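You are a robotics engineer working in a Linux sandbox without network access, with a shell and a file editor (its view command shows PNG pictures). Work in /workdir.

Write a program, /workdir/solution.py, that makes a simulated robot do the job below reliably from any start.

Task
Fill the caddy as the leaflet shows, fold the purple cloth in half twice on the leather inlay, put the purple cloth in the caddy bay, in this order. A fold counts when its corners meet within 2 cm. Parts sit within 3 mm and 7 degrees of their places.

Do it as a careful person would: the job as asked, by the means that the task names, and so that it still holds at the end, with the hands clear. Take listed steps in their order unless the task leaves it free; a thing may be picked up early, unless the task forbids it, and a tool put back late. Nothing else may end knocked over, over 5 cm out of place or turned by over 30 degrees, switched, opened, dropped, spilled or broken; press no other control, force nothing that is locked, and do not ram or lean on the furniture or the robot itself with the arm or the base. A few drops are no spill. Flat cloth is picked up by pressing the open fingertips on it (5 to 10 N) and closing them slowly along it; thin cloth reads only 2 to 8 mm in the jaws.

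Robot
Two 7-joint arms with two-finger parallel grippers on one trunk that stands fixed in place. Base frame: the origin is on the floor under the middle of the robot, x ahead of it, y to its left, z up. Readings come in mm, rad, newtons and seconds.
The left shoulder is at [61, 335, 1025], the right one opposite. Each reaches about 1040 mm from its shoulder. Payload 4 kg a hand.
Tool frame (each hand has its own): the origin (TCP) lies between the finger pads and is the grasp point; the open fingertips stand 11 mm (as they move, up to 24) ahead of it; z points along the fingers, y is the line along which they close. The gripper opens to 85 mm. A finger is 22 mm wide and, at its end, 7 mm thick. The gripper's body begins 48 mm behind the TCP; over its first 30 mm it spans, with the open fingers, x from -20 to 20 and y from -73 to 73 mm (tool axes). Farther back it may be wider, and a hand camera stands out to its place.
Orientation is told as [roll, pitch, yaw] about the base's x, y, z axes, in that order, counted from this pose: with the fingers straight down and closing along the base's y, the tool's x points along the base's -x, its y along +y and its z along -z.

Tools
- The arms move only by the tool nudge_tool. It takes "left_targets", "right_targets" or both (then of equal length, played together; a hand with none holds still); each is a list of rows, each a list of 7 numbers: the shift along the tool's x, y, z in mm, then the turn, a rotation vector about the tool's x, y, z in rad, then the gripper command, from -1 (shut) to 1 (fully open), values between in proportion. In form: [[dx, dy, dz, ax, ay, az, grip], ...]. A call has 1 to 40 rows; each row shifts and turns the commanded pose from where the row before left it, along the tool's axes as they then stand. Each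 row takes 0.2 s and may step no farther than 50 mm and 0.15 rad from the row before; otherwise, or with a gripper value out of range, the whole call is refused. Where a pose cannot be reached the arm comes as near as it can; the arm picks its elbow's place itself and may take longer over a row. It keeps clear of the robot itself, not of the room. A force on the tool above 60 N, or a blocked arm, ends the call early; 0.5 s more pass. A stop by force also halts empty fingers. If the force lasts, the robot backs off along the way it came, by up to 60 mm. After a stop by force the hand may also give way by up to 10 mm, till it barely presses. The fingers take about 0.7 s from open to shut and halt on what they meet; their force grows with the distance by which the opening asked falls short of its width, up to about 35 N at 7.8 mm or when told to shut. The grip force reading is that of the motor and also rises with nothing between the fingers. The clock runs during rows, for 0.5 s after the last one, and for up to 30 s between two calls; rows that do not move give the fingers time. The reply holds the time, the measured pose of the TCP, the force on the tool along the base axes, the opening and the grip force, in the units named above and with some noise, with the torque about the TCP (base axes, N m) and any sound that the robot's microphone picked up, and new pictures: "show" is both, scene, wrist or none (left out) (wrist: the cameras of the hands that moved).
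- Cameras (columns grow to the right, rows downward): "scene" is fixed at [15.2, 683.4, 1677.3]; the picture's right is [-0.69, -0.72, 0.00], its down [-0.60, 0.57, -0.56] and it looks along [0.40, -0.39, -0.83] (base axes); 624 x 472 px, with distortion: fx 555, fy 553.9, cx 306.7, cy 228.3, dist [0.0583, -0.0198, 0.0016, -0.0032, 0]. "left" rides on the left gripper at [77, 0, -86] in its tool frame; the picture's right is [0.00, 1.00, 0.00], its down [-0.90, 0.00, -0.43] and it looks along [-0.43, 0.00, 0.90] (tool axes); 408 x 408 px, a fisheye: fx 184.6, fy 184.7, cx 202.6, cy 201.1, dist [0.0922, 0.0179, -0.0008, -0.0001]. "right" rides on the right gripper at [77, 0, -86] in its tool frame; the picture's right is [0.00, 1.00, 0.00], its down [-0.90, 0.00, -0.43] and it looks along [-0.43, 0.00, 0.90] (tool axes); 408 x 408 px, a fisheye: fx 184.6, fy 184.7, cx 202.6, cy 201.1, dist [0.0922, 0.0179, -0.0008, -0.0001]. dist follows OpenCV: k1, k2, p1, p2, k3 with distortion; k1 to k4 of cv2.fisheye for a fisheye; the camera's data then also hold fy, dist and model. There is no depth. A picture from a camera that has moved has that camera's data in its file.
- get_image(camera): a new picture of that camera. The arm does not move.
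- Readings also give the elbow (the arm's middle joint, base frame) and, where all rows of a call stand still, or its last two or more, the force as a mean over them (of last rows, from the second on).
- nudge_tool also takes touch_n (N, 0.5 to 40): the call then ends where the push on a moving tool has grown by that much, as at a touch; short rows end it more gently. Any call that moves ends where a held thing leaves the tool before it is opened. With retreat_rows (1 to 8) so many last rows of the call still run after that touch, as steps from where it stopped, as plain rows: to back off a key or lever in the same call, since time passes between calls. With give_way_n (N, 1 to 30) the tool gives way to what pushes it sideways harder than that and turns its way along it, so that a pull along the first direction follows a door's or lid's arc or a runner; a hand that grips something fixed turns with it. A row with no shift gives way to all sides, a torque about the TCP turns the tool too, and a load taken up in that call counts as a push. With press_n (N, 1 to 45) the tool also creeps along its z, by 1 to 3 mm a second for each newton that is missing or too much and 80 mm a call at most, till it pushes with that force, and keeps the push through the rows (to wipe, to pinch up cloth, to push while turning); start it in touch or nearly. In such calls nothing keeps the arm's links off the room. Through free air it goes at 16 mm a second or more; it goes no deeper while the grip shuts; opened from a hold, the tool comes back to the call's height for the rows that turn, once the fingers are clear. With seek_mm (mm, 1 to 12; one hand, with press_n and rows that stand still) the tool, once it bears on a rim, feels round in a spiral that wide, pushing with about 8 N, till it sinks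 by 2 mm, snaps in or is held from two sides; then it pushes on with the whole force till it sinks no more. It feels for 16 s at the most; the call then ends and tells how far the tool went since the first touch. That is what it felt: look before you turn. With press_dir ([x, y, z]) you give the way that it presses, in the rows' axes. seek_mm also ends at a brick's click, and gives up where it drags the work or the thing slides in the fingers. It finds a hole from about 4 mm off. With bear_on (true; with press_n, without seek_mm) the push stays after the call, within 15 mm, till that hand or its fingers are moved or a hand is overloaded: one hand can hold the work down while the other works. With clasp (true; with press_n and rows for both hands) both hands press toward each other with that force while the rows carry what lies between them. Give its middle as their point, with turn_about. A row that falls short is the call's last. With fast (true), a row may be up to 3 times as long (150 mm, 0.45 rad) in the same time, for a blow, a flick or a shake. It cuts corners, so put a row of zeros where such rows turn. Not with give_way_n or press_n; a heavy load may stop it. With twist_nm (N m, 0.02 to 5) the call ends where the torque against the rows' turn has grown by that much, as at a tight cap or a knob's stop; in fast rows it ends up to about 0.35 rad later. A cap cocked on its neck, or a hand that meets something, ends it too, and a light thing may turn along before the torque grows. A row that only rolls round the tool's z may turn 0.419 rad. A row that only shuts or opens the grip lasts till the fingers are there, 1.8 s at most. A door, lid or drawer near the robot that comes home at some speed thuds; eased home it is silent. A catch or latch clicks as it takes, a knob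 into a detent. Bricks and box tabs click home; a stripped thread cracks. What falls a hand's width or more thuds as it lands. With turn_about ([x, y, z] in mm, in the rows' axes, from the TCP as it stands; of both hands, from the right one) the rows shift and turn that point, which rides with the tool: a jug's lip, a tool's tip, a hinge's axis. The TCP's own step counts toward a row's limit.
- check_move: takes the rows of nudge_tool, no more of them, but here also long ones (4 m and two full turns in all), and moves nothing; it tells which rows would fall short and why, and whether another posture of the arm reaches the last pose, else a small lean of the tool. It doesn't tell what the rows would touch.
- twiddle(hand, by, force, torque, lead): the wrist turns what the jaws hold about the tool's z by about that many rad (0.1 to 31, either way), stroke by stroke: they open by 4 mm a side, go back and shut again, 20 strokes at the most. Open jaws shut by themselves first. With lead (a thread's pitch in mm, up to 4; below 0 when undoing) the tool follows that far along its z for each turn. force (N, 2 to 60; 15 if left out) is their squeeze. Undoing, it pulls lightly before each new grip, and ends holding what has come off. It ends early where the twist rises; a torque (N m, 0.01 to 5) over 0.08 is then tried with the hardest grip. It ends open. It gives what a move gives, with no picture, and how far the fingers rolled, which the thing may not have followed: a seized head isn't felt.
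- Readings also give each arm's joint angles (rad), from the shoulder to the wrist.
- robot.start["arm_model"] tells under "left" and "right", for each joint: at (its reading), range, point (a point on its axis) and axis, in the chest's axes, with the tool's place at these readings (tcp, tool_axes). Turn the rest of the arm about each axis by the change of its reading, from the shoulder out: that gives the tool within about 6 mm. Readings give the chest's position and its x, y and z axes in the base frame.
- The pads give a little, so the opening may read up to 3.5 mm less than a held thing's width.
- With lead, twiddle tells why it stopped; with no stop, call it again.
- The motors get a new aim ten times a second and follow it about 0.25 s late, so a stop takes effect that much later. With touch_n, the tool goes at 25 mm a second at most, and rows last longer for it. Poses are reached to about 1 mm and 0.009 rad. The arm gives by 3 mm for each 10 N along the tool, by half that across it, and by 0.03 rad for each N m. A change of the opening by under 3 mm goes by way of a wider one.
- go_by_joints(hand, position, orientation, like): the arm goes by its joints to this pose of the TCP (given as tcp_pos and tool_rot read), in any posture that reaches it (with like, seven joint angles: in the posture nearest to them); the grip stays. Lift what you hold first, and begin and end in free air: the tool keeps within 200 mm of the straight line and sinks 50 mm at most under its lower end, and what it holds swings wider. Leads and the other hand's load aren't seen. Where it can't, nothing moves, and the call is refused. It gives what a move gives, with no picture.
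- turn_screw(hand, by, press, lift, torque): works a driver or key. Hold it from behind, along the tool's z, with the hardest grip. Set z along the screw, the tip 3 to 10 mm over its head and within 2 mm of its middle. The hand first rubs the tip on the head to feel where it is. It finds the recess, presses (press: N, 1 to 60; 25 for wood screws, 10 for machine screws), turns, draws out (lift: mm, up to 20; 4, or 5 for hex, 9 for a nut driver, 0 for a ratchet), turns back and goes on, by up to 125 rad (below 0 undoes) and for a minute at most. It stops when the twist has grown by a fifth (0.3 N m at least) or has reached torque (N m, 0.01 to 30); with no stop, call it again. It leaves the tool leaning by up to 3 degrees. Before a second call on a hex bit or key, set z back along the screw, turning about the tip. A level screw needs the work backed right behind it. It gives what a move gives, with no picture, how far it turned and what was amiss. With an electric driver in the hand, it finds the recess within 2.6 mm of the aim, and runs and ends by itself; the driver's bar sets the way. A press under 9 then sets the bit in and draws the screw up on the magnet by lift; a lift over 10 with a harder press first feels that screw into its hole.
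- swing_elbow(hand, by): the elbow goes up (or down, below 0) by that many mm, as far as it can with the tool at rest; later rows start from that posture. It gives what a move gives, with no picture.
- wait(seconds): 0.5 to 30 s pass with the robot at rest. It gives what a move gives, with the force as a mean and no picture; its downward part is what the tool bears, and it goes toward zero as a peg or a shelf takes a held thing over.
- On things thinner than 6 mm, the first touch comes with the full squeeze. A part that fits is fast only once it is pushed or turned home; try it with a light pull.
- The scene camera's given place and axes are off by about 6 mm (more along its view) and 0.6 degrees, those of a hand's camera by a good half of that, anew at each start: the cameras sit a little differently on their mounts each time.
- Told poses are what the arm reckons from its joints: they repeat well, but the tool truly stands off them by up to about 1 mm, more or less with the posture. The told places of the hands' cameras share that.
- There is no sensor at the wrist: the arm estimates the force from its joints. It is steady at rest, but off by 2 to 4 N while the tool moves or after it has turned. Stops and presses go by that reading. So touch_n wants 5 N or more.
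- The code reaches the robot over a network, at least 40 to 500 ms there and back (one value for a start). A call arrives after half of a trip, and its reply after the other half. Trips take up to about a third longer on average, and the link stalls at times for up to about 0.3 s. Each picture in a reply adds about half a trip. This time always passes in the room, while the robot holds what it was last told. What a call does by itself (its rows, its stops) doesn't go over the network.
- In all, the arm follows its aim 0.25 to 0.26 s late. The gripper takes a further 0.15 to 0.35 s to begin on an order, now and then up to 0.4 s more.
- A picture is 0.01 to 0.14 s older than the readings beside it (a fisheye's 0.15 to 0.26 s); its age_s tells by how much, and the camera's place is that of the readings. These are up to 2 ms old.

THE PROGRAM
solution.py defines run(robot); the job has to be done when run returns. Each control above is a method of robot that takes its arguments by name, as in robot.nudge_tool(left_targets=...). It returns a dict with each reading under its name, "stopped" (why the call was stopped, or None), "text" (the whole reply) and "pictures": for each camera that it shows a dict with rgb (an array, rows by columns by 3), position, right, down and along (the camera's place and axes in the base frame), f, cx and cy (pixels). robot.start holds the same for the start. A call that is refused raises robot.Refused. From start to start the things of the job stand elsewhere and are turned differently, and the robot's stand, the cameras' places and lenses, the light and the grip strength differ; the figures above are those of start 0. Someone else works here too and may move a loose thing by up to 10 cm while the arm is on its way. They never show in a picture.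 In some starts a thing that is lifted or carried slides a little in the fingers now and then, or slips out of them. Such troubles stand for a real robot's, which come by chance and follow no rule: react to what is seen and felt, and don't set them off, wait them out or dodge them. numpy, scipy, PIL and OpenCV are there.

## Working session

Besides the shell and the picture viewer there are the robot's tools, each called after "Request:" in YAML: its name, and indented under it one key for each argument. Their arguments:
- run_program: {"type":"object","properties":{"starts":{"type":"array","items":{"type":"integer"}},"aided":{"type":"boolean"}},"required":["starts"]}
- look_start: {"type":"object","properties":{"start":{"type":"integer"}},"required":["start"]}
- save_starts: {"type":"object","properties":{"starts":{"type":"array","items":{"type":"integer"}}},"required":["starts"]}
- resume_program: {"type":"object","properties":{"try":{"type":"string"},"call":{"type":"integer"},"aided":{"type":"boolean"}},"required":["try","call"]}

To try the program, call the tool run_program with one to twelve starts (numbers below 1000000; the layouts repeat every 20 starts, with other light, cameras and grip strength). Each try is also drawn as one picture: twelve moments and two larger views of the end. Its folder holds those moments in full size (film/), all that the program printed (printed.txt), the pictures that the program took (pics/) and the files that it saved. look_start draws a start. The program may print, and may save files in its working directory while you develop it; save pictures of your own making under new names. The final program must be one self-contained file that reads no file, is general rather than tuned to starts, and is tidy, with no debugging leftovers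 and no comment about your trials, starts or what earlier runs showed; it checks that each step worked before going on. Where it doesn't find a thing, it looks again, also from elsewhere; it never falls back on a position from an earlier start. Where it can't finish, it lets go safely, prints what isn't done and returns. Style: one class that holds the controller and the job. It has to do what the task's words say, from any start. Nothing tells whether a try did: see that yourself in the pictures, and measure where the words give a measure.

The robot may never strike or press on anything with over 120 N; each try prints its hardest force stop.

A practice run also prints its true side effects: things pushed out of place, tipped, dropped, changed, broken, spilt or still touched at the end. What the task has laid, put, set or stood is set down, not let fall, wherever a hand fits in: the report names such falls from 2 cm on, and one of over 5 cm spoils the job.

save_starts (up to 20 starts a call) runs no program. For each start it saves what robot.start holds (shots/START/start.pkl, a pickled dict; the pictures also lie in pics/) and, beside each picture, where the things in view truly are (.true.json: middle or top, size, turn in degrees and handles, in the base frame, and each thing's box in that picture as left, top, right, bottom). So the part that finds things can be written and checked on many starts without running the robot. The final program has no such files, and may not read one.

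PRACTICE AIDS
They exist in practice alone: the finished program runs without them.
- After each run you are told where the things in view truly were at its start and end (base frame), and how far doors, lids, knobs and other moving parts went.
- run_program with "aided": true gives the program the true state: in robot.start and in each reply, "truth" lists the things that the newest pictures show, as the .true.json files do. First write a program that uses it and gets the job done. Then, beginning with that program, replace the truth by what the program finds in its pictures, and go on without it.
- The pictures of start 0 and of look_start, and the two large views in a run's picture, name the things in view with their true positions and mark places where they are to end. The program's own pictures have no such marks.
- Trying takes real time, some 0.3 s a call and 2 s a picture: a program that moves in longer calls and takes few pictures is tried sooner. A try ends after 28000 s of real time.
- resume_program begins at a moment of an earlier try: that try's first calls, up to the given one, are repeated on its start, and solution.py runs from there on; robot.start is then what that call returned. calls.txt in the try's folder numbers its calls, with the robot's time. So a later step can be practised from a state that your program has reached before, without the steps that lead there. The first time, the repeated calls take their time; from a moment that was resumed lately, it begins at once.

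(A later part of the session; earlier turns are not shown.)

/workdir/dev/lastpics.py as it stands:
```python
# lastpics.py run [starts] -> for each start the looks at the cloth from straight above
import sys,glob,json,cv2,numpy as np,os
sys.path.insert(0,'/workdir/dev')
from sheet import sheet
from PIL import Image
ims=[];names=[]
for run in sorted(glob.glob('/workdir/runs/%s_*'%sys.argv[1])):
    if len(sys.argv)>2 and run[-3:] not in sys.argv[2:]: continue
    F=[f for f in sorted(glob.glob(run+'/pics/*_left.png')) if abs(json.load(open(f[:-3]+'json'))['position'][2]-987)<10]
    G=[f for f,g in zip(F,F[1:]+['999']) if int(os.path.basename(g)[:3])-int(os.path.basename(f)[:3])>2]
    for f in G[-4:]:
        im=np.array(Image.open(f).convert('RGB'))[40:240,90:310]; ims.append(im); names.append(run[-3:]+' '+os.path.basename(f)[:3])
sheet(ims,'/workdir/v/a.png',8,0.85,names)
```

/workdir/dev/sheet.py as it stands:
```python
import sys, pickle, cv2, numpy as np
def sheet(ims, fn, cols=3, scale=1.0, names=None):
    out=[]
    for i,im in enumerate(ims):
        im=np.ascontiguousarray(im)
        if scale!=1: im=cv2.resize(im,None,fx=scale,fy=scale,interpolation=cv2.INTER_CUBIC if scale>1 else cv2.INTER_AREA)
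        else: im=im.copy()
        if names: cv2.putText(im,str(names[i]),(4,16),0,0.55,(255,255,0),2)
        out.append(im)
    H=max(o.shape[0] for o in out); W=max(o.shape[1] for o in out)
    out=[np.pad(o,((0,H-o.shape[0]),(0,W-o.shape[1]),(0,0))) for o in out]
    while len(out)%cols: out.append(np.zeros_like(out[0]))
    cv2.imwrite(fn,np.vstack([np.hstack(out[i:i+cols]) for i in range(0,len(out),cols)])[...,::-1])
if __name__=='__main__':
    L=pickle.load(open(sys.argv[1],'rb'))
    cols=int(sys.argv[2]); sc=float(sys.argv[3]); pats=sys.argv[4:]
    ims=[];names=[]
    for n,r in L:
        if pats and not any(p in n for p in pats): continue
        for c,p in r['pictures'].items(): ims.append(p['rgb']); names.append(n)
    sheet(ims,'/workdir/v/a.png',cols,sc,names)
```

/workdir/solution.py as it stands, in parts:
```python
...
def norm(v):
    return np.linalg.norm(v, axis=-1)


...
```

Request:
run_program:
  starts: [866,867,868,869,870,871,872,873,874,875]

```text
start 866: the program ran to its end; ended at 565 s after 268 calls; force stops 0; side effects: none; picture: runs/110_start866/film.png
truly, at the start (base frame, mm): silver dip jar middle [429.0, 116.0, 765.0], turned -97.0 degrees; polish bottle middle [512.0, -31.0, 784.0], turned -177.0 degrees; rinse bottle middle [608.0, -1.0, 781.0], turned 150.0 degrees; rouge stick middle [414.0, 27.0, 773.0], turned -171.0 degrees; swab tube middle [375.0, -144.0, 772.0], turned -132.0 degrees; wax stick middle [362.0, -49.0, 774.0], turned 126.0 degrees; dusting brush middle [469.0, 27.0, 780.0], turned 104.0 degrees; purple cloth middle [472.0, 251.0, 740.0], its own corners [[353.0, 390.0, 741.0], [333.0, 142.0, 741.0], [584.0, 118.0, 741.0], [604.0, 366.0, 742.0]], 100% lying open; leather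 inlay top [470.0, 280.0, 740.0], turned -90.0 degrees; caddy bay top [409.0, 570.0, 745.0], turned -90.0 degrees; caddy middle [465.0, 570.0, 754.0], turned -90.0 degrees; grey goods tray middle [465.0, 5.0, 745.0], turned -90.0 degrees; silver care set leaflet middle [803.0, 250.0, 873.0], turned -89.0 degrees
truly, at the end (base frame, mm): silver dip jar middle [589.0, 630.0, 770.0], turned -98.0 degrees; polish bottle middle [591.0, 567.0, 785.0], turned 141.0 degrees; rinse bottle middle [592.0, 508.0, 782.0], turned 158.0 degrees; rouge stick middle [531.0, 636.0, 774.0], turned -179.0 degrees; swab tube middle [531.0, 588.0, 777.0], turned -165.0 degrees; wax stick middle [531.0, 543.0, 775.0], turned 156.0 degrees; dusting brush middle [530.0, 501.0, 781.0], turned 176.0 degrees; purple cloth middle [399.0, 560.0, 750.0], its own corners [[344.0, 617.0, 753.0], [334.0, 611.0, 746.0], [333.0, 618.0, 747.0], [353.0, 623.0, 747.0]], 27% lying open; leather inlay top [470.0, 280.0, 740.0], turned -90.0 degrees; caddy bay top [409.0, 570.0, 745.0], turned -90.0 degrees; caddy middle [465.0, 570.0, 754.0], turned -90.0 degrees
Looking again: the rinse bottle is not in the fingers.
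The caddy is filled and the folded cloth lies in its bay.

start 867: the program ran to its end; ended at 550 s after 248 calls; force stops 0; side effects: none; picture: runs/110_start867/film.png
truly, at the start (base frame, mm): silver dip jar middle [546.0, 80.0, 765.0], turned 39.0 degrees; polish bottle middle [414.0, -145.0, 780.0], turned 62.0 degrees; rinse bottle middle [444.0, -1.0, 781.0], turned -11.0 degrees; rouge stick middle [530.0, -162.0, 769.0], turned -5.0 degrees; swab tube middle [344.0, 130.0, 772.0], turned -26.0 degrees; wax stick middle [320.0, -91.0, 770.0], turned -119.0 degrees; dusting brush middle [717.0, 21.0, 776.0], turned 35.0 degrees; purple cloth middle [583.0, 235.0, 740.0], its own corners [[432.0, 339.0, 741.0], [476.0, 93.0, 741.0], [725.0, 135.0, 741.0], [680.0, 380.0, 742.0]], 100% lying open; leather inlay top [520.0, 230.0, 740.0], turned -90.0 degrees; caddy bay top [458.0, 520.0, 745.0], turned -90.0 degrees; caddy middle [515.0, 520.0, 754.0], turned -90.0 degrees; grey goods tray middle [515.0, -45.0, 745.0], turned -90.0 degrees
truly, at the end (base frame, mm): silver dip jar middle [639.0, 580.0, 770.0], turned 45.0 degrees; polish bottle middle [641.0, 518.0, 785.0], turned 12.0 degrees; rinse bottle middle [641.0, 458.0, 782.0], turned -20.0 degrees; rouge stick middle [581.0, 587.0, 774.0], turned 25.0 degrees; swab tube middle [581.0, 539.0, 777.0], turned -59.0 degrees; wax stick middle [581.0, 493.0, 775.0], turned -89.0 degrees; dusting brush middle [581.0, 451.0, 781.0], turned 118.0 degrees; purple cloth middle [448.0, 514.0, 753.0], its own corners [[391.0, 575.0, 747.0], [402.0, 566.0, 745.0], [399.0, 575.0, 746.0], [400.0, 573.0, 747.0]], 23% lying open; leather inlay top [520.0, 230.0, 740.0], turned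 -90.0 degrees; caddy bay top [458.0, 520.0, 745.0], turned -90.0 degrees; caddy middle [515.0, 520.0, 754.0], turned -90.0 degrees
The caddy is filled and the folded cloth lies in its bay.

start 868: the program ran to its end; ended at 547 s after 252 calls; force stops 0; side effects: none; picture: runs/110_start868/film.png
truly, at the start (base frame, mm): silver dip jar middle [445.0, -189.0, 765.0], turned 156.0 degrees; polish bottle middle [399.0, 60.0, 780.0], turned 91.0 degrees; rinse bottle middle [267.0, 188.0, 777.0], turned -26.0 degrees; rouge stick middle [385.0, -64.0, 773.0], turned 25.0 degrees; swab tube middle [504.0, 142.0, 773.0], turned 110.0 degrees; wax stick middle [447.0, -73.0, 774.0], turned -45.0 degrees; dusting brush middle [490.0, -64.0, 780.0], turned 142.0 degrees; purple cloth middle [421.0, 229.0, 740.0], its own corners [[294.0, 359.0, 741.0], [289.0, 110.0, 741.0], [542.0, 103.0, 741.0], [546.0, 352.0, 742.0]], 100% lying open; leather inlay top [420.0, 230.0, 740.0], turned -90.0 degrees; caddy bay top [358.0, 520.0, 745.0], turned -90.0 degrees; caddy middle [415.0, 520.0, 754.0], turned -90.0 degrees; grey goods tray middle [415.0, -45.0, 745.0], turned -90.0 degrees
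truly, at the end (base frame, mm): silver dip jar middle [539.0, 581.0, 770.0], turned 162.0 degrees; polish bottle middle [541.0, 517.0, 785.0], turned 46.0 degrees; rinse bottle middle [541.0, 458.0, 782.0], turned -22.0 degrees; rouge stick middle [480.0, 586.0, 774.0], turned 32.0 degrees; swab tube middle [481.0, 538.0, 777.0], turned 69.0 degrees; wax stick middle [481.0, 492.0, 775.0], turned -51.0 degrees; dusting brush middle [480.0, 451.0, 781.0], turned 125.0 degrees; purple cloth middle [371.0, 516.0, 752.0], its own corners [[305.0, 570.0, 749.0], [310.0, 563.0, 746.0], [320.0, 574.0, 746.0], [313.0, 576.0, 747.0]], 24% lying open; leather inlay top [420.0, 230.0, 740.0], turned -90.0 degrees; caddy bay top [358.0, 520.0, 745.0], turned -90.0 degrees; caddy middle [415.0, 520.0, 754.0], turned -90.0 degrees
The caddy is filled and the folded cloth lies in its bay.

start 869: the program ran to its end; ended at 536 s after 253 calls; force stops 0; side effects: none; picture: runs/110_start869/film.png
truly, at the start (base frame, mm): silver dip jar middle [430.0, 55.0, 766.0], turned -124.0 degrees; polish bottle middle [585.0, 36.0, 780.0], turned -55.0 degrees; rinse bottle middle [410.0, -277.0, 777.0], turned 171.0 degrees; rouge stick middle [334.0, -119.0, 773.0], turned -28.0 degrees; swab tube middle [242.0, -19.0, 772.0], turned -53.0 degrees; wax stick middle [475.0, -51.0, 774.0], turned 131.0 degrees; dusting brush middle [242.0, -161.0, 776.0], turned -127.0 degrees; purple cloth middle [394.0, 142.0, 740.0], its own corners [[275.0, 281.0, 741.0], [255.0, 32.0, 741.0], [506.0, 10.0, 741.0], [526.0, 258.0, 742.0]], 100% lying open; leather inlay top [420.0, 180.0, 740.0], turned -90.0 degrees; caddy bay top [358.0, 470.0, 745.0], turned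 -90.0 degrees; grey goods tray middle [415.0, -95.0, 745.0], turned -90.0 degrees; caddy middle [415.0, 470.0, 754.0], turned -90.0 degrees; silver care set leaflet middle [738.0, 164.0, 873.0], turned -87.0 degrees
truly, at the end (base frame, mm): silver dip jar middle [539.0, 530.0, 770.0], turned -125.0 degrees; polish bottle middle [541.0, 467.0, 785.0], turned -130.0 degrees; rinse bottle middle [541.0, 408.0, 782.0], turned 150.0 degrees; rouge stick middle [480.0, 536.0, 774.0], turned -18.0 degrees; swab tube middle [481.0, 488.0, 777.0], turned -75.0 degrees; wax stick middle [480.0, 443.0, 775.0], turned 173.0 degrees; dusting brush middle [480.0, 400.0, 781.0], turned -32.0 degrees; purple cloth middle [366.0, 464.0, 750.0], its own corners [[293.0, 518.0, 749.0], [303.0, 512.0, 746.0], [311.0, 518.0, 747.0], [304.0, 523.0, 747.0]], 27% lying open; leather inlay top [420.0, 180.0, 740.0], turned -90.0 degrees; caddy bay top [358.0, 470.0, 745.0], turned -90.0 degrees; caddy middle [415.0, 470.0, 754.0], turned -90.0 degrees
The caddy is filled and the folded cloth lies in its bay.

start 870: the program ran to its end; ended at 505 s after 245 calls; force stops 0; side effects: none; picture: runs/110_start870/film.png
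truly, at the start (base frame, mm): silver dip jar middle [321.0, -196.0, 765.0], turned 103.0 degrees; polish bottle middle [481.0, 4.0, 781.0], turned -25.0 degrees; rinse bottle middle [420.0, -127.0, 781.0], turned -12.0 degrees; rouge stick middle [607.0, 27.0, 770.0], turned 55.0 degrees; swab tube middle [591.0, -105.0, 776.0], turned 128.0 degrees; wax stick middle [678.0, -5.0, 770.0], turned 111.0 degrees; dusting brush middle [503.0, -149.0, 780.0], turned 77.0 degrees; purple cloth middle [580.0, 118.0, 740.0], its own corners [[426.0, 217.0, 741.0], [477.0, -27.0, 741.0], [725.0, 22.0, 741.0], [674.0, 266.0, 742.0]], 100% lying open; leather inlay top [520.0, 130.0, 740.0], turned -90.0 degrees; caddy bay top [459.0, 420.0, 745.0], turned -90.0 degrees; grey goods tray middle [515.0, -145.0, 745.0], turned -90.0 degrees; caddy middle [515.0, 420.0, 754.0], turned -90.0 degrees
truly, at the end (base frame, mm): silver dip jar middle [639.0, 480.0, 770.0], turned 111.0 degrees; polish bottle middle [642.0, 417.0, 785.0], turned -69.0 degrees; rinse bottle middle [641.0, 358.0, 782.0], turned -18.0 degrees; rouge stick middle [582.0, 486.0, 774.0], turned 64.0 degrees; swab tube middle [582.0, 438.0, 777.0], turned 73.0 degrees; wax stick middle [581.0, 394.0, 775.0], turned 102.0 degrees; dusting brush middle [580.0, 351.0, 781.0], turned 156.0 degrees; purple cloth middle [457.0, 413.0, 751.0], its own corners [[403.0, 476.0, 749.0], [395.0, 464.0, 746.0], [409.0, 476.0, 746.0], [411.0, 478.0, 747.0]], 24% lying open; leather inlay top [520.0, 130.0, 740.0], turned -90.0 degrees; caddy bay top [459.0, 420.0, 745.0], turned -90.0 degrees; caddy middle [515.0, 420.0, 754.0], turned -90.0 degrees
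The caddy is filled and the folded cloth lies in its bay.

start 871: the program ran to its end; ended at 564 s after 249 calls; force stops 0; side effects: none; picture: runs/110_start871/film.png
truly, at the start (base frame, mm): silver dip jar middle [406.0, -244.0, 765.0], turned 44.0 degrees; polish bottle middle [510.0, -1.0, 781.0], turned 64.0 degrees; rinse bottle middle [758.0, -111.0, 777.0], turned 111.0 degrees; rouge stick middle [654.0, 27.0, 769.0], turned 37.0 degrees; swab tube middle [457.0, -152.0, 776.0], turned -178.0 degrees; wax stick middle [318.0, -88.0, 770.0], turned 23.0 degrees; dusting brush middle [612.0, -152.0, 780.0], turned -75.0 degrees; purple cloth middle [494.0, 91.0, 740.0], its own corners [[373.0, 228.0, 741.0], [357.0, -21.0, 741.0], [609.0, -39.0, 741.0], [624.0, 209.0, 742.0]], 100% lying open; leather inlay top [520.0, 130.0, 740.0], turned -90.0 degrees; caddy bay top [459.0, 420.0, 745.0], turned -90.0 degrees; grey goods tray middle [515.0, -145.0, 745.0], turned -90.0 degrees; caddy middle [515.0, 420.0, 754.0], turned -90.0 degrees
truly, at the end (base frame, mm): silver dip jar middle [640.0, 480.0, 770.0], turned 42.0 degrees; polish bottle middle [641.0, 417.0, 785.0], turned 18.0 degrees; rinse bottle middle [641.0, 358.0, 782.0], turned 160.0 degrees; rouge stick middle [581.0, 486.0, 774.0], turned 36.0 degrees; swab tube middle [581.0, 437.0, 777.0], turned 154.0 degrees; wax stick middle [581.0, 393.0, 775.0], turned 59.0 degrees; dusting brush middle [580.0, 351.0, 781.0], turned -106.0 degrees; purple cloth middle [457.0, 413.0, 750.0], its own corners [[393.0, 471.0, 749.0], [396.0, 464.0, 746.0], [397.0, 467.0, 746.0], [399.0, 472.0, 746.0]], 26% lying open; leather inlay top [520.0, 130.0, 740.0],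 turned -90.0 degrees; caddy bay top [459.0, 420.0, 745.0], turned -90.0 degrees; caddy middle [515.0, 420.0, 754.0], turned -90.0 degrees
The caddy is filled and the folded cloth lies in its bay.

start 872: the program ran to its end; ended at 653 s after 269 calls; force stops 0; side effects: none; picture: runs/110_start872/film.png
truly, at the start (base frame, mm): silver dip jar middle [344.0, 19.0, 766.0], turned -78.0 degrees; polish bottle middle [434.0, -270.0, 780.0], turned -139.0 degrees; rinse bottle middle [335.0, -274.0, 777.0], turned 49.0 degrees; rouge stick middle [345.0, -133.0, 773.0], turned -102.0 degrees; swab tube middle [592.0, -123.0, 772.0], turned 78.0 degrees; wax stick middle [577.0, 53.0, 770.0], turned -25.0 degrees; dusting brush middle [447.0, -137.0, 780.0], turned 149.0 degrees; purple cloth middle [434.0, 98.0, 740.0], its own corners [[315.0, 236.0, 741.0], [295.0, -12.0, 741.0], [546.0, -36.0, 741.0], [566.0, 213.0, 742.0]], 100% lying open; leather inlay top [420.0, 130.0, 740.0], turned -90.0 degrees; caddy bay top [358.0, 420.0, 745.0], turned -90.0 degrees; caddy middle [415.0, 420.0, 754.0], turned -90.0 degrees; grey goods tray middle [415.0, -145.0, 745.0], turned -90.0 degrees; silver care set leaflet middle [738.0, 167.0, 873.0], turned -96.0 degrees
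truly, at the end (base frame, mm): silver dip jar middle [538.0, 480.0, 770.0], turned -72.0 degrees; polish bottle middle [541.0, 417.0, 785.0], turned -176.0 degrees; rinse bottle middle [541.0, 357.0, 782.0], turned 27.0 degrees; rouge stick middle [482.0, 486.0, 774.0], turned -84.0 degrees; swab tube middle [481.0, 438.0, 777.0], turned 42.0 degrees; wax stick middle [481.0, 393.0, 775.0], turned -18.0 degrees; dusting brush middle [480.0, 351.0, 781.0], turned -143.0 degrees; purple cloth middle [358.0, 416.0, 750.0], its own corners [[294.0, 471.0, 749.0], [293.0, 464.0, 746.0], [307.0, 472.0, 747.0], [296.0, 474.0, 746.0]], 26% lying open; leather inlay top [420.0, 130.0, 740.0], turned -90.0 degrees; caddy bay top [358.0, 420.0, 745.0], turned -90.0 degrees; caddy middle [415.0, 420.0, 754.0], turned -90.0 degrees
The caddy is filled and the folded cloth lies in its bay.

start 873: the program ran to its end; ended at 522 s after 248 calls; force stops 0; side effects: none; picture: runs/110_start873/film.png
truly, at the start (base frame, mm): silver dip jar middle [680.0, -125.0, 769.0], turned -64.0 degrees; polish bottle middle [631.0, 55.0, 781.0], turned 125.0 degrees; rinse bottle middle [483.0, -107.0, 781.0], turned -26.0 degrees; rouge stick middle [540.0, 14.0, 770.0], turned -177.0 degrees; swab tube middle [478.0, -269.0, 772.0], turned -116.0 degrees; wax stick middle [524.0, -43.0, 770.0], turned -87.0 degrees; dusting brush middle [588.0, -163.0, 780.0], turned 57.0 degrees; purple cloth middle [572.0, 129.0, 740.0], its own corners [[444.0, 259.0, 741.0], [439.0, 10.0, 741.0], [692.0, 3.0, 741.0], [696.0, 252.0, 742.0]], 100% lying open; leather inlay top [570.0, 130.0, 740.0], turned -90.0 degrees; caddy bay top [508.0, 420.0, 745.0], turned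 -90.0 degrees; grey goods tray middle [565.0, -145.0, 745.0], turned -90.0 degrees; caddy middle [565.0, 420.0, 754.0], turned -90.0 degrees
truly, at the end (base frame, mm): silver dip jar middle [688.0, 480.0, 770.0], turned 1.0 degrees; polish bottle middle [691.0, 417.0, 785.0], turned 68.0 degrees; rinse bottle middle [692.0, 358.0, 782.0], turned -21.0 degrees; rouge stick middle [630.0, 486.0, 774.0], turned 127.0 degrees; swab tube middle [631.0, 437.0, 777.0], turned -141.0 degrees; wax stick middle [631.0, 393.0, 775.0], turned -49.0 degrees; dusting brush middle [631.0, 351.0, 781.0], turned 17.0 degrees; purple cloth middle [508.0, 412.0, 755.0], its own corners [[472.0, 478.0, 749.0], [444.0, 466.0, 746.0], [464.0, 477.0, 747.0], [481.0, 479.0, 748.0]], 23% lying open; leather inlay top [570.0, 130.0, 740.0], turned -90.0 degrees; caddy bay top [508.0, 420.0, 745.0], turned -90.0 degrees; caddy middle [565.0, 420.0, 754.0], turned -90.0 degrees
The caddy is filled and the folded cloth lies in its bay.

start 874: the program ran to its end; ended at 506 s after 252 calls; force stops 0; side effects: none; picture: runs/110_start874/film.png
truly, at the start (base frame, mm): silver dip jar middle [587.0, -10.0, 769.0], turned 104.0 degrees; polish bottle middle [395.0, 129.0, 780.0], turned -13.0 degrees; rinse bottle middle [385.0, -155.0, 777.0], turned -41.0 degrees; rouge stick middle [385.0, -31.0, 773.0], turned -124.0 degrees; swab tube middle [678.0, 152.0, 773.0], turned 112.0 degrees; wax stick middle [397.0, 48.0, 770.0], turned 135.0 degrees; dusting brush middle [556.0, -199.0, 776.0], turned 35.0 degrees; purple cloth middle [583.0, 237.0, 740.0], its own corners [[432.0, 340.0, 741.0], [477.0, 95.0, 741.0], [725.0, 137.0, 741.0], [680.0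, 382.0, 742.0]], 100% lying open; leather inlay top [520.0, 230.0, 740.0], turned -90.0 degrees; caddy bay top [459.0, 520.0, 745.0], turned -90.0 degrees; caddy middle [515.0, 520.0, 754.0], turned -90.0 degrees; grey goods tray middle [487.0, -46.0, 745.0], turned -90.0 degrees; silver care set leaflet middle [876.0, 356.0, 873.0], turned -79.0 degrees
truly, at the end (base frame, mm): silver dip jar middle [640.0, 580.0, 770.0], turned 100.0 degrees; polish bottle middle [641.0, 517.0, 785.0], turned -69.0 degrees; rinse bottle middle [642.0, 458.0, 782.0], turned -47.0 degrees; rouge stick middle [582.0, 586.0, 774.0], turned -94.0 degrees; swab tube middle [582.0, 537.0, 777.0], turned 60.0 degrees; wax stick middle [581.0, 493.0, 775.0], turned 162.0 degrees; dusting brush middle [580.0, 452.0, 781.0], turned 142.0 degrees; purple cloth middle [460.0, 510.0, 750.0], its own corners [[405.0, 576.0, 749.0], [405.0, 566.0, 746.0], [411.0, 570.0, 747.0], [406.0, 575.0, 747.0]], 25% lying open; leather inlay top [520.0, 230.0, 740.0], turned -90.0 degrees; caddy bay top [459.0, 520.0, 745.0], turned -90.0 degrees; caddy middle [515.0, 520.0, 754.0], turned -90.0 degrees
The caddy is filled and the folded cloth lies in its bay.

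start 875: the program ran to its end; ended at 765 s after 329 calls; force stops 0; side effects: none; picture: runs/110_start875/film.png
truly, at the start (base frame, mm): silver dip jar middle [502.0, 5.0, 769.0], turned 61.0 degrees; polish bottle middle [650.0, 26.0, 784.0], turned 7.0 degrees; rinse bottle middle [617.0, 127.0, 777.0], turned -65.0 degrees; rouge stick middle [482.0, -117.0, 769.0], turned -63.0 degrees; swab tube middle [736.0, 159.0, 772.0], turned -126.0 degrees; wax stick middle [383.0, -112.0, 770.0], turned -124.0 degrees; dusting brush middle [826.0, -25.0, 776.0], turned -106.0 degrees; purple cloth middle [571.0, 279.0, 740.0], its own corners [[443.0, 409.0, 741.0], [439.0, 160.0, 741.0], [692.0, 153.0, 741.0], [696.0, 402.0, 742.0]], 100% lying open; leather inlay top [570.0, 280.0, 740.0], turned -90.0 degrees; caddy bay top [508.0, 570.0, 745.0], turned -90.0 degrees; caddy middle [565.0, 570.0, 754.0], turned -90.0 degrees
truly, at the end (base frame, mm): silver dip jar middle [689.0, 631.0, 770.0], turned 78.0 degrees; polish bottle middle [691.0, 568.0, 785.0], turned 85.0 degrees; rinse bottle middle [692.0, 508.0, 782.0], turned -59.0 degrees; rouge stick middle [631.0, 636.0, 774.0], turned -47.0 degrees; swab tube middle [632.0, 588.0, 777.0], turned 169.0 degrees; wax stick middle [632.0, 544.0, 775.0], turned -95.0 degrees; dusting brush middle [630.0, 501.0, 781.0], turned -20.0 degrees; purple cloth middle [507.0, 567.0, 750.0], its own corners [[440.0, 624.0, 749.0], [447.0, 617.0, 746.0], [454.0, 624.0, 746.0], [445.0, 626.0, 747.0]], 27% lying open; leather inlay top [570.0, 280.0, 740.0], turned -90.0 degrees; caddy bay top [508.0, 570.0, 745.0], turned -90.0 degrees; caddy middle [565.0, 570.0, 754.0], turned -90.0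 degrees
Looking again: the rouge stick is not in the fingers.
The caddy is filled and the folded cloth lies in its bay.
```

```bash
cd /workdir; cmp solution.py runs/110_start875/solution.py && echo same; cp solution.py final_110.py; awk 'length>120' solution.py; grep -n -E "open\(|truth|pickle" solution.py; python3 - <<'E'
import numpy as np
C={866:[[344,617,753],[334,611,746],[333,618,747],[353,623,747]],867:[[391,575,747],[402,566,745],[399,575,746],[400,573,747]],868:[[305,570,749],[310,563,746],[320,574,746],[313,576,747]],869:[[293,518,749],[303,512,746],[311,518,747],[304,523,747]],870:[[403,476,749],[395,464,746],[409,476,746],[411,478,747]],871:[[393,471,749],[396,464,746],[397,467,746],[399,472,746]],872:[[294,471,749],[293,464,746],[307,472,747],[296,474,746]],873:[[472,478,749],[444,466,746],[464,477,747],[481,479,748]],874:[[405,576,749],[405,566,746],[411,570,747],[406,575,747]],875:[[440,624,749],[447,617,746],[454,624,746],[445,626,747]]}
for k,c in C.items():
    c=np.array(c,float); print(k,round(np.linalg.norm(c[:,None]-c,axis=2).max(),1))
E
python3 dev/lastpics.py 110 866 870 873
```

```text
same
866 22.5
867 14.4
868 15.8
869 18.1
870 21.3
871 8.5
872 16.2
873 39.3
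874 10.4
875 14.3
```

View /workdir/v/a.png

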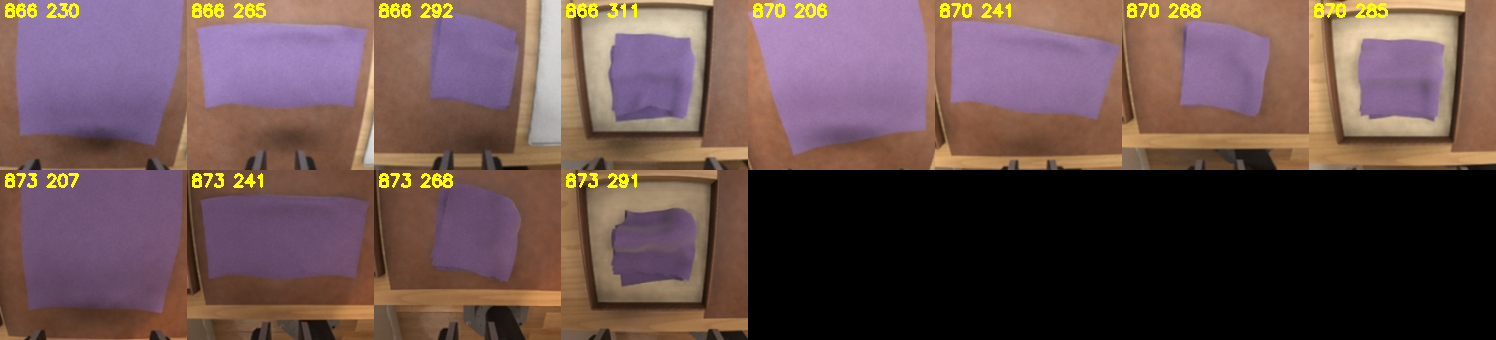

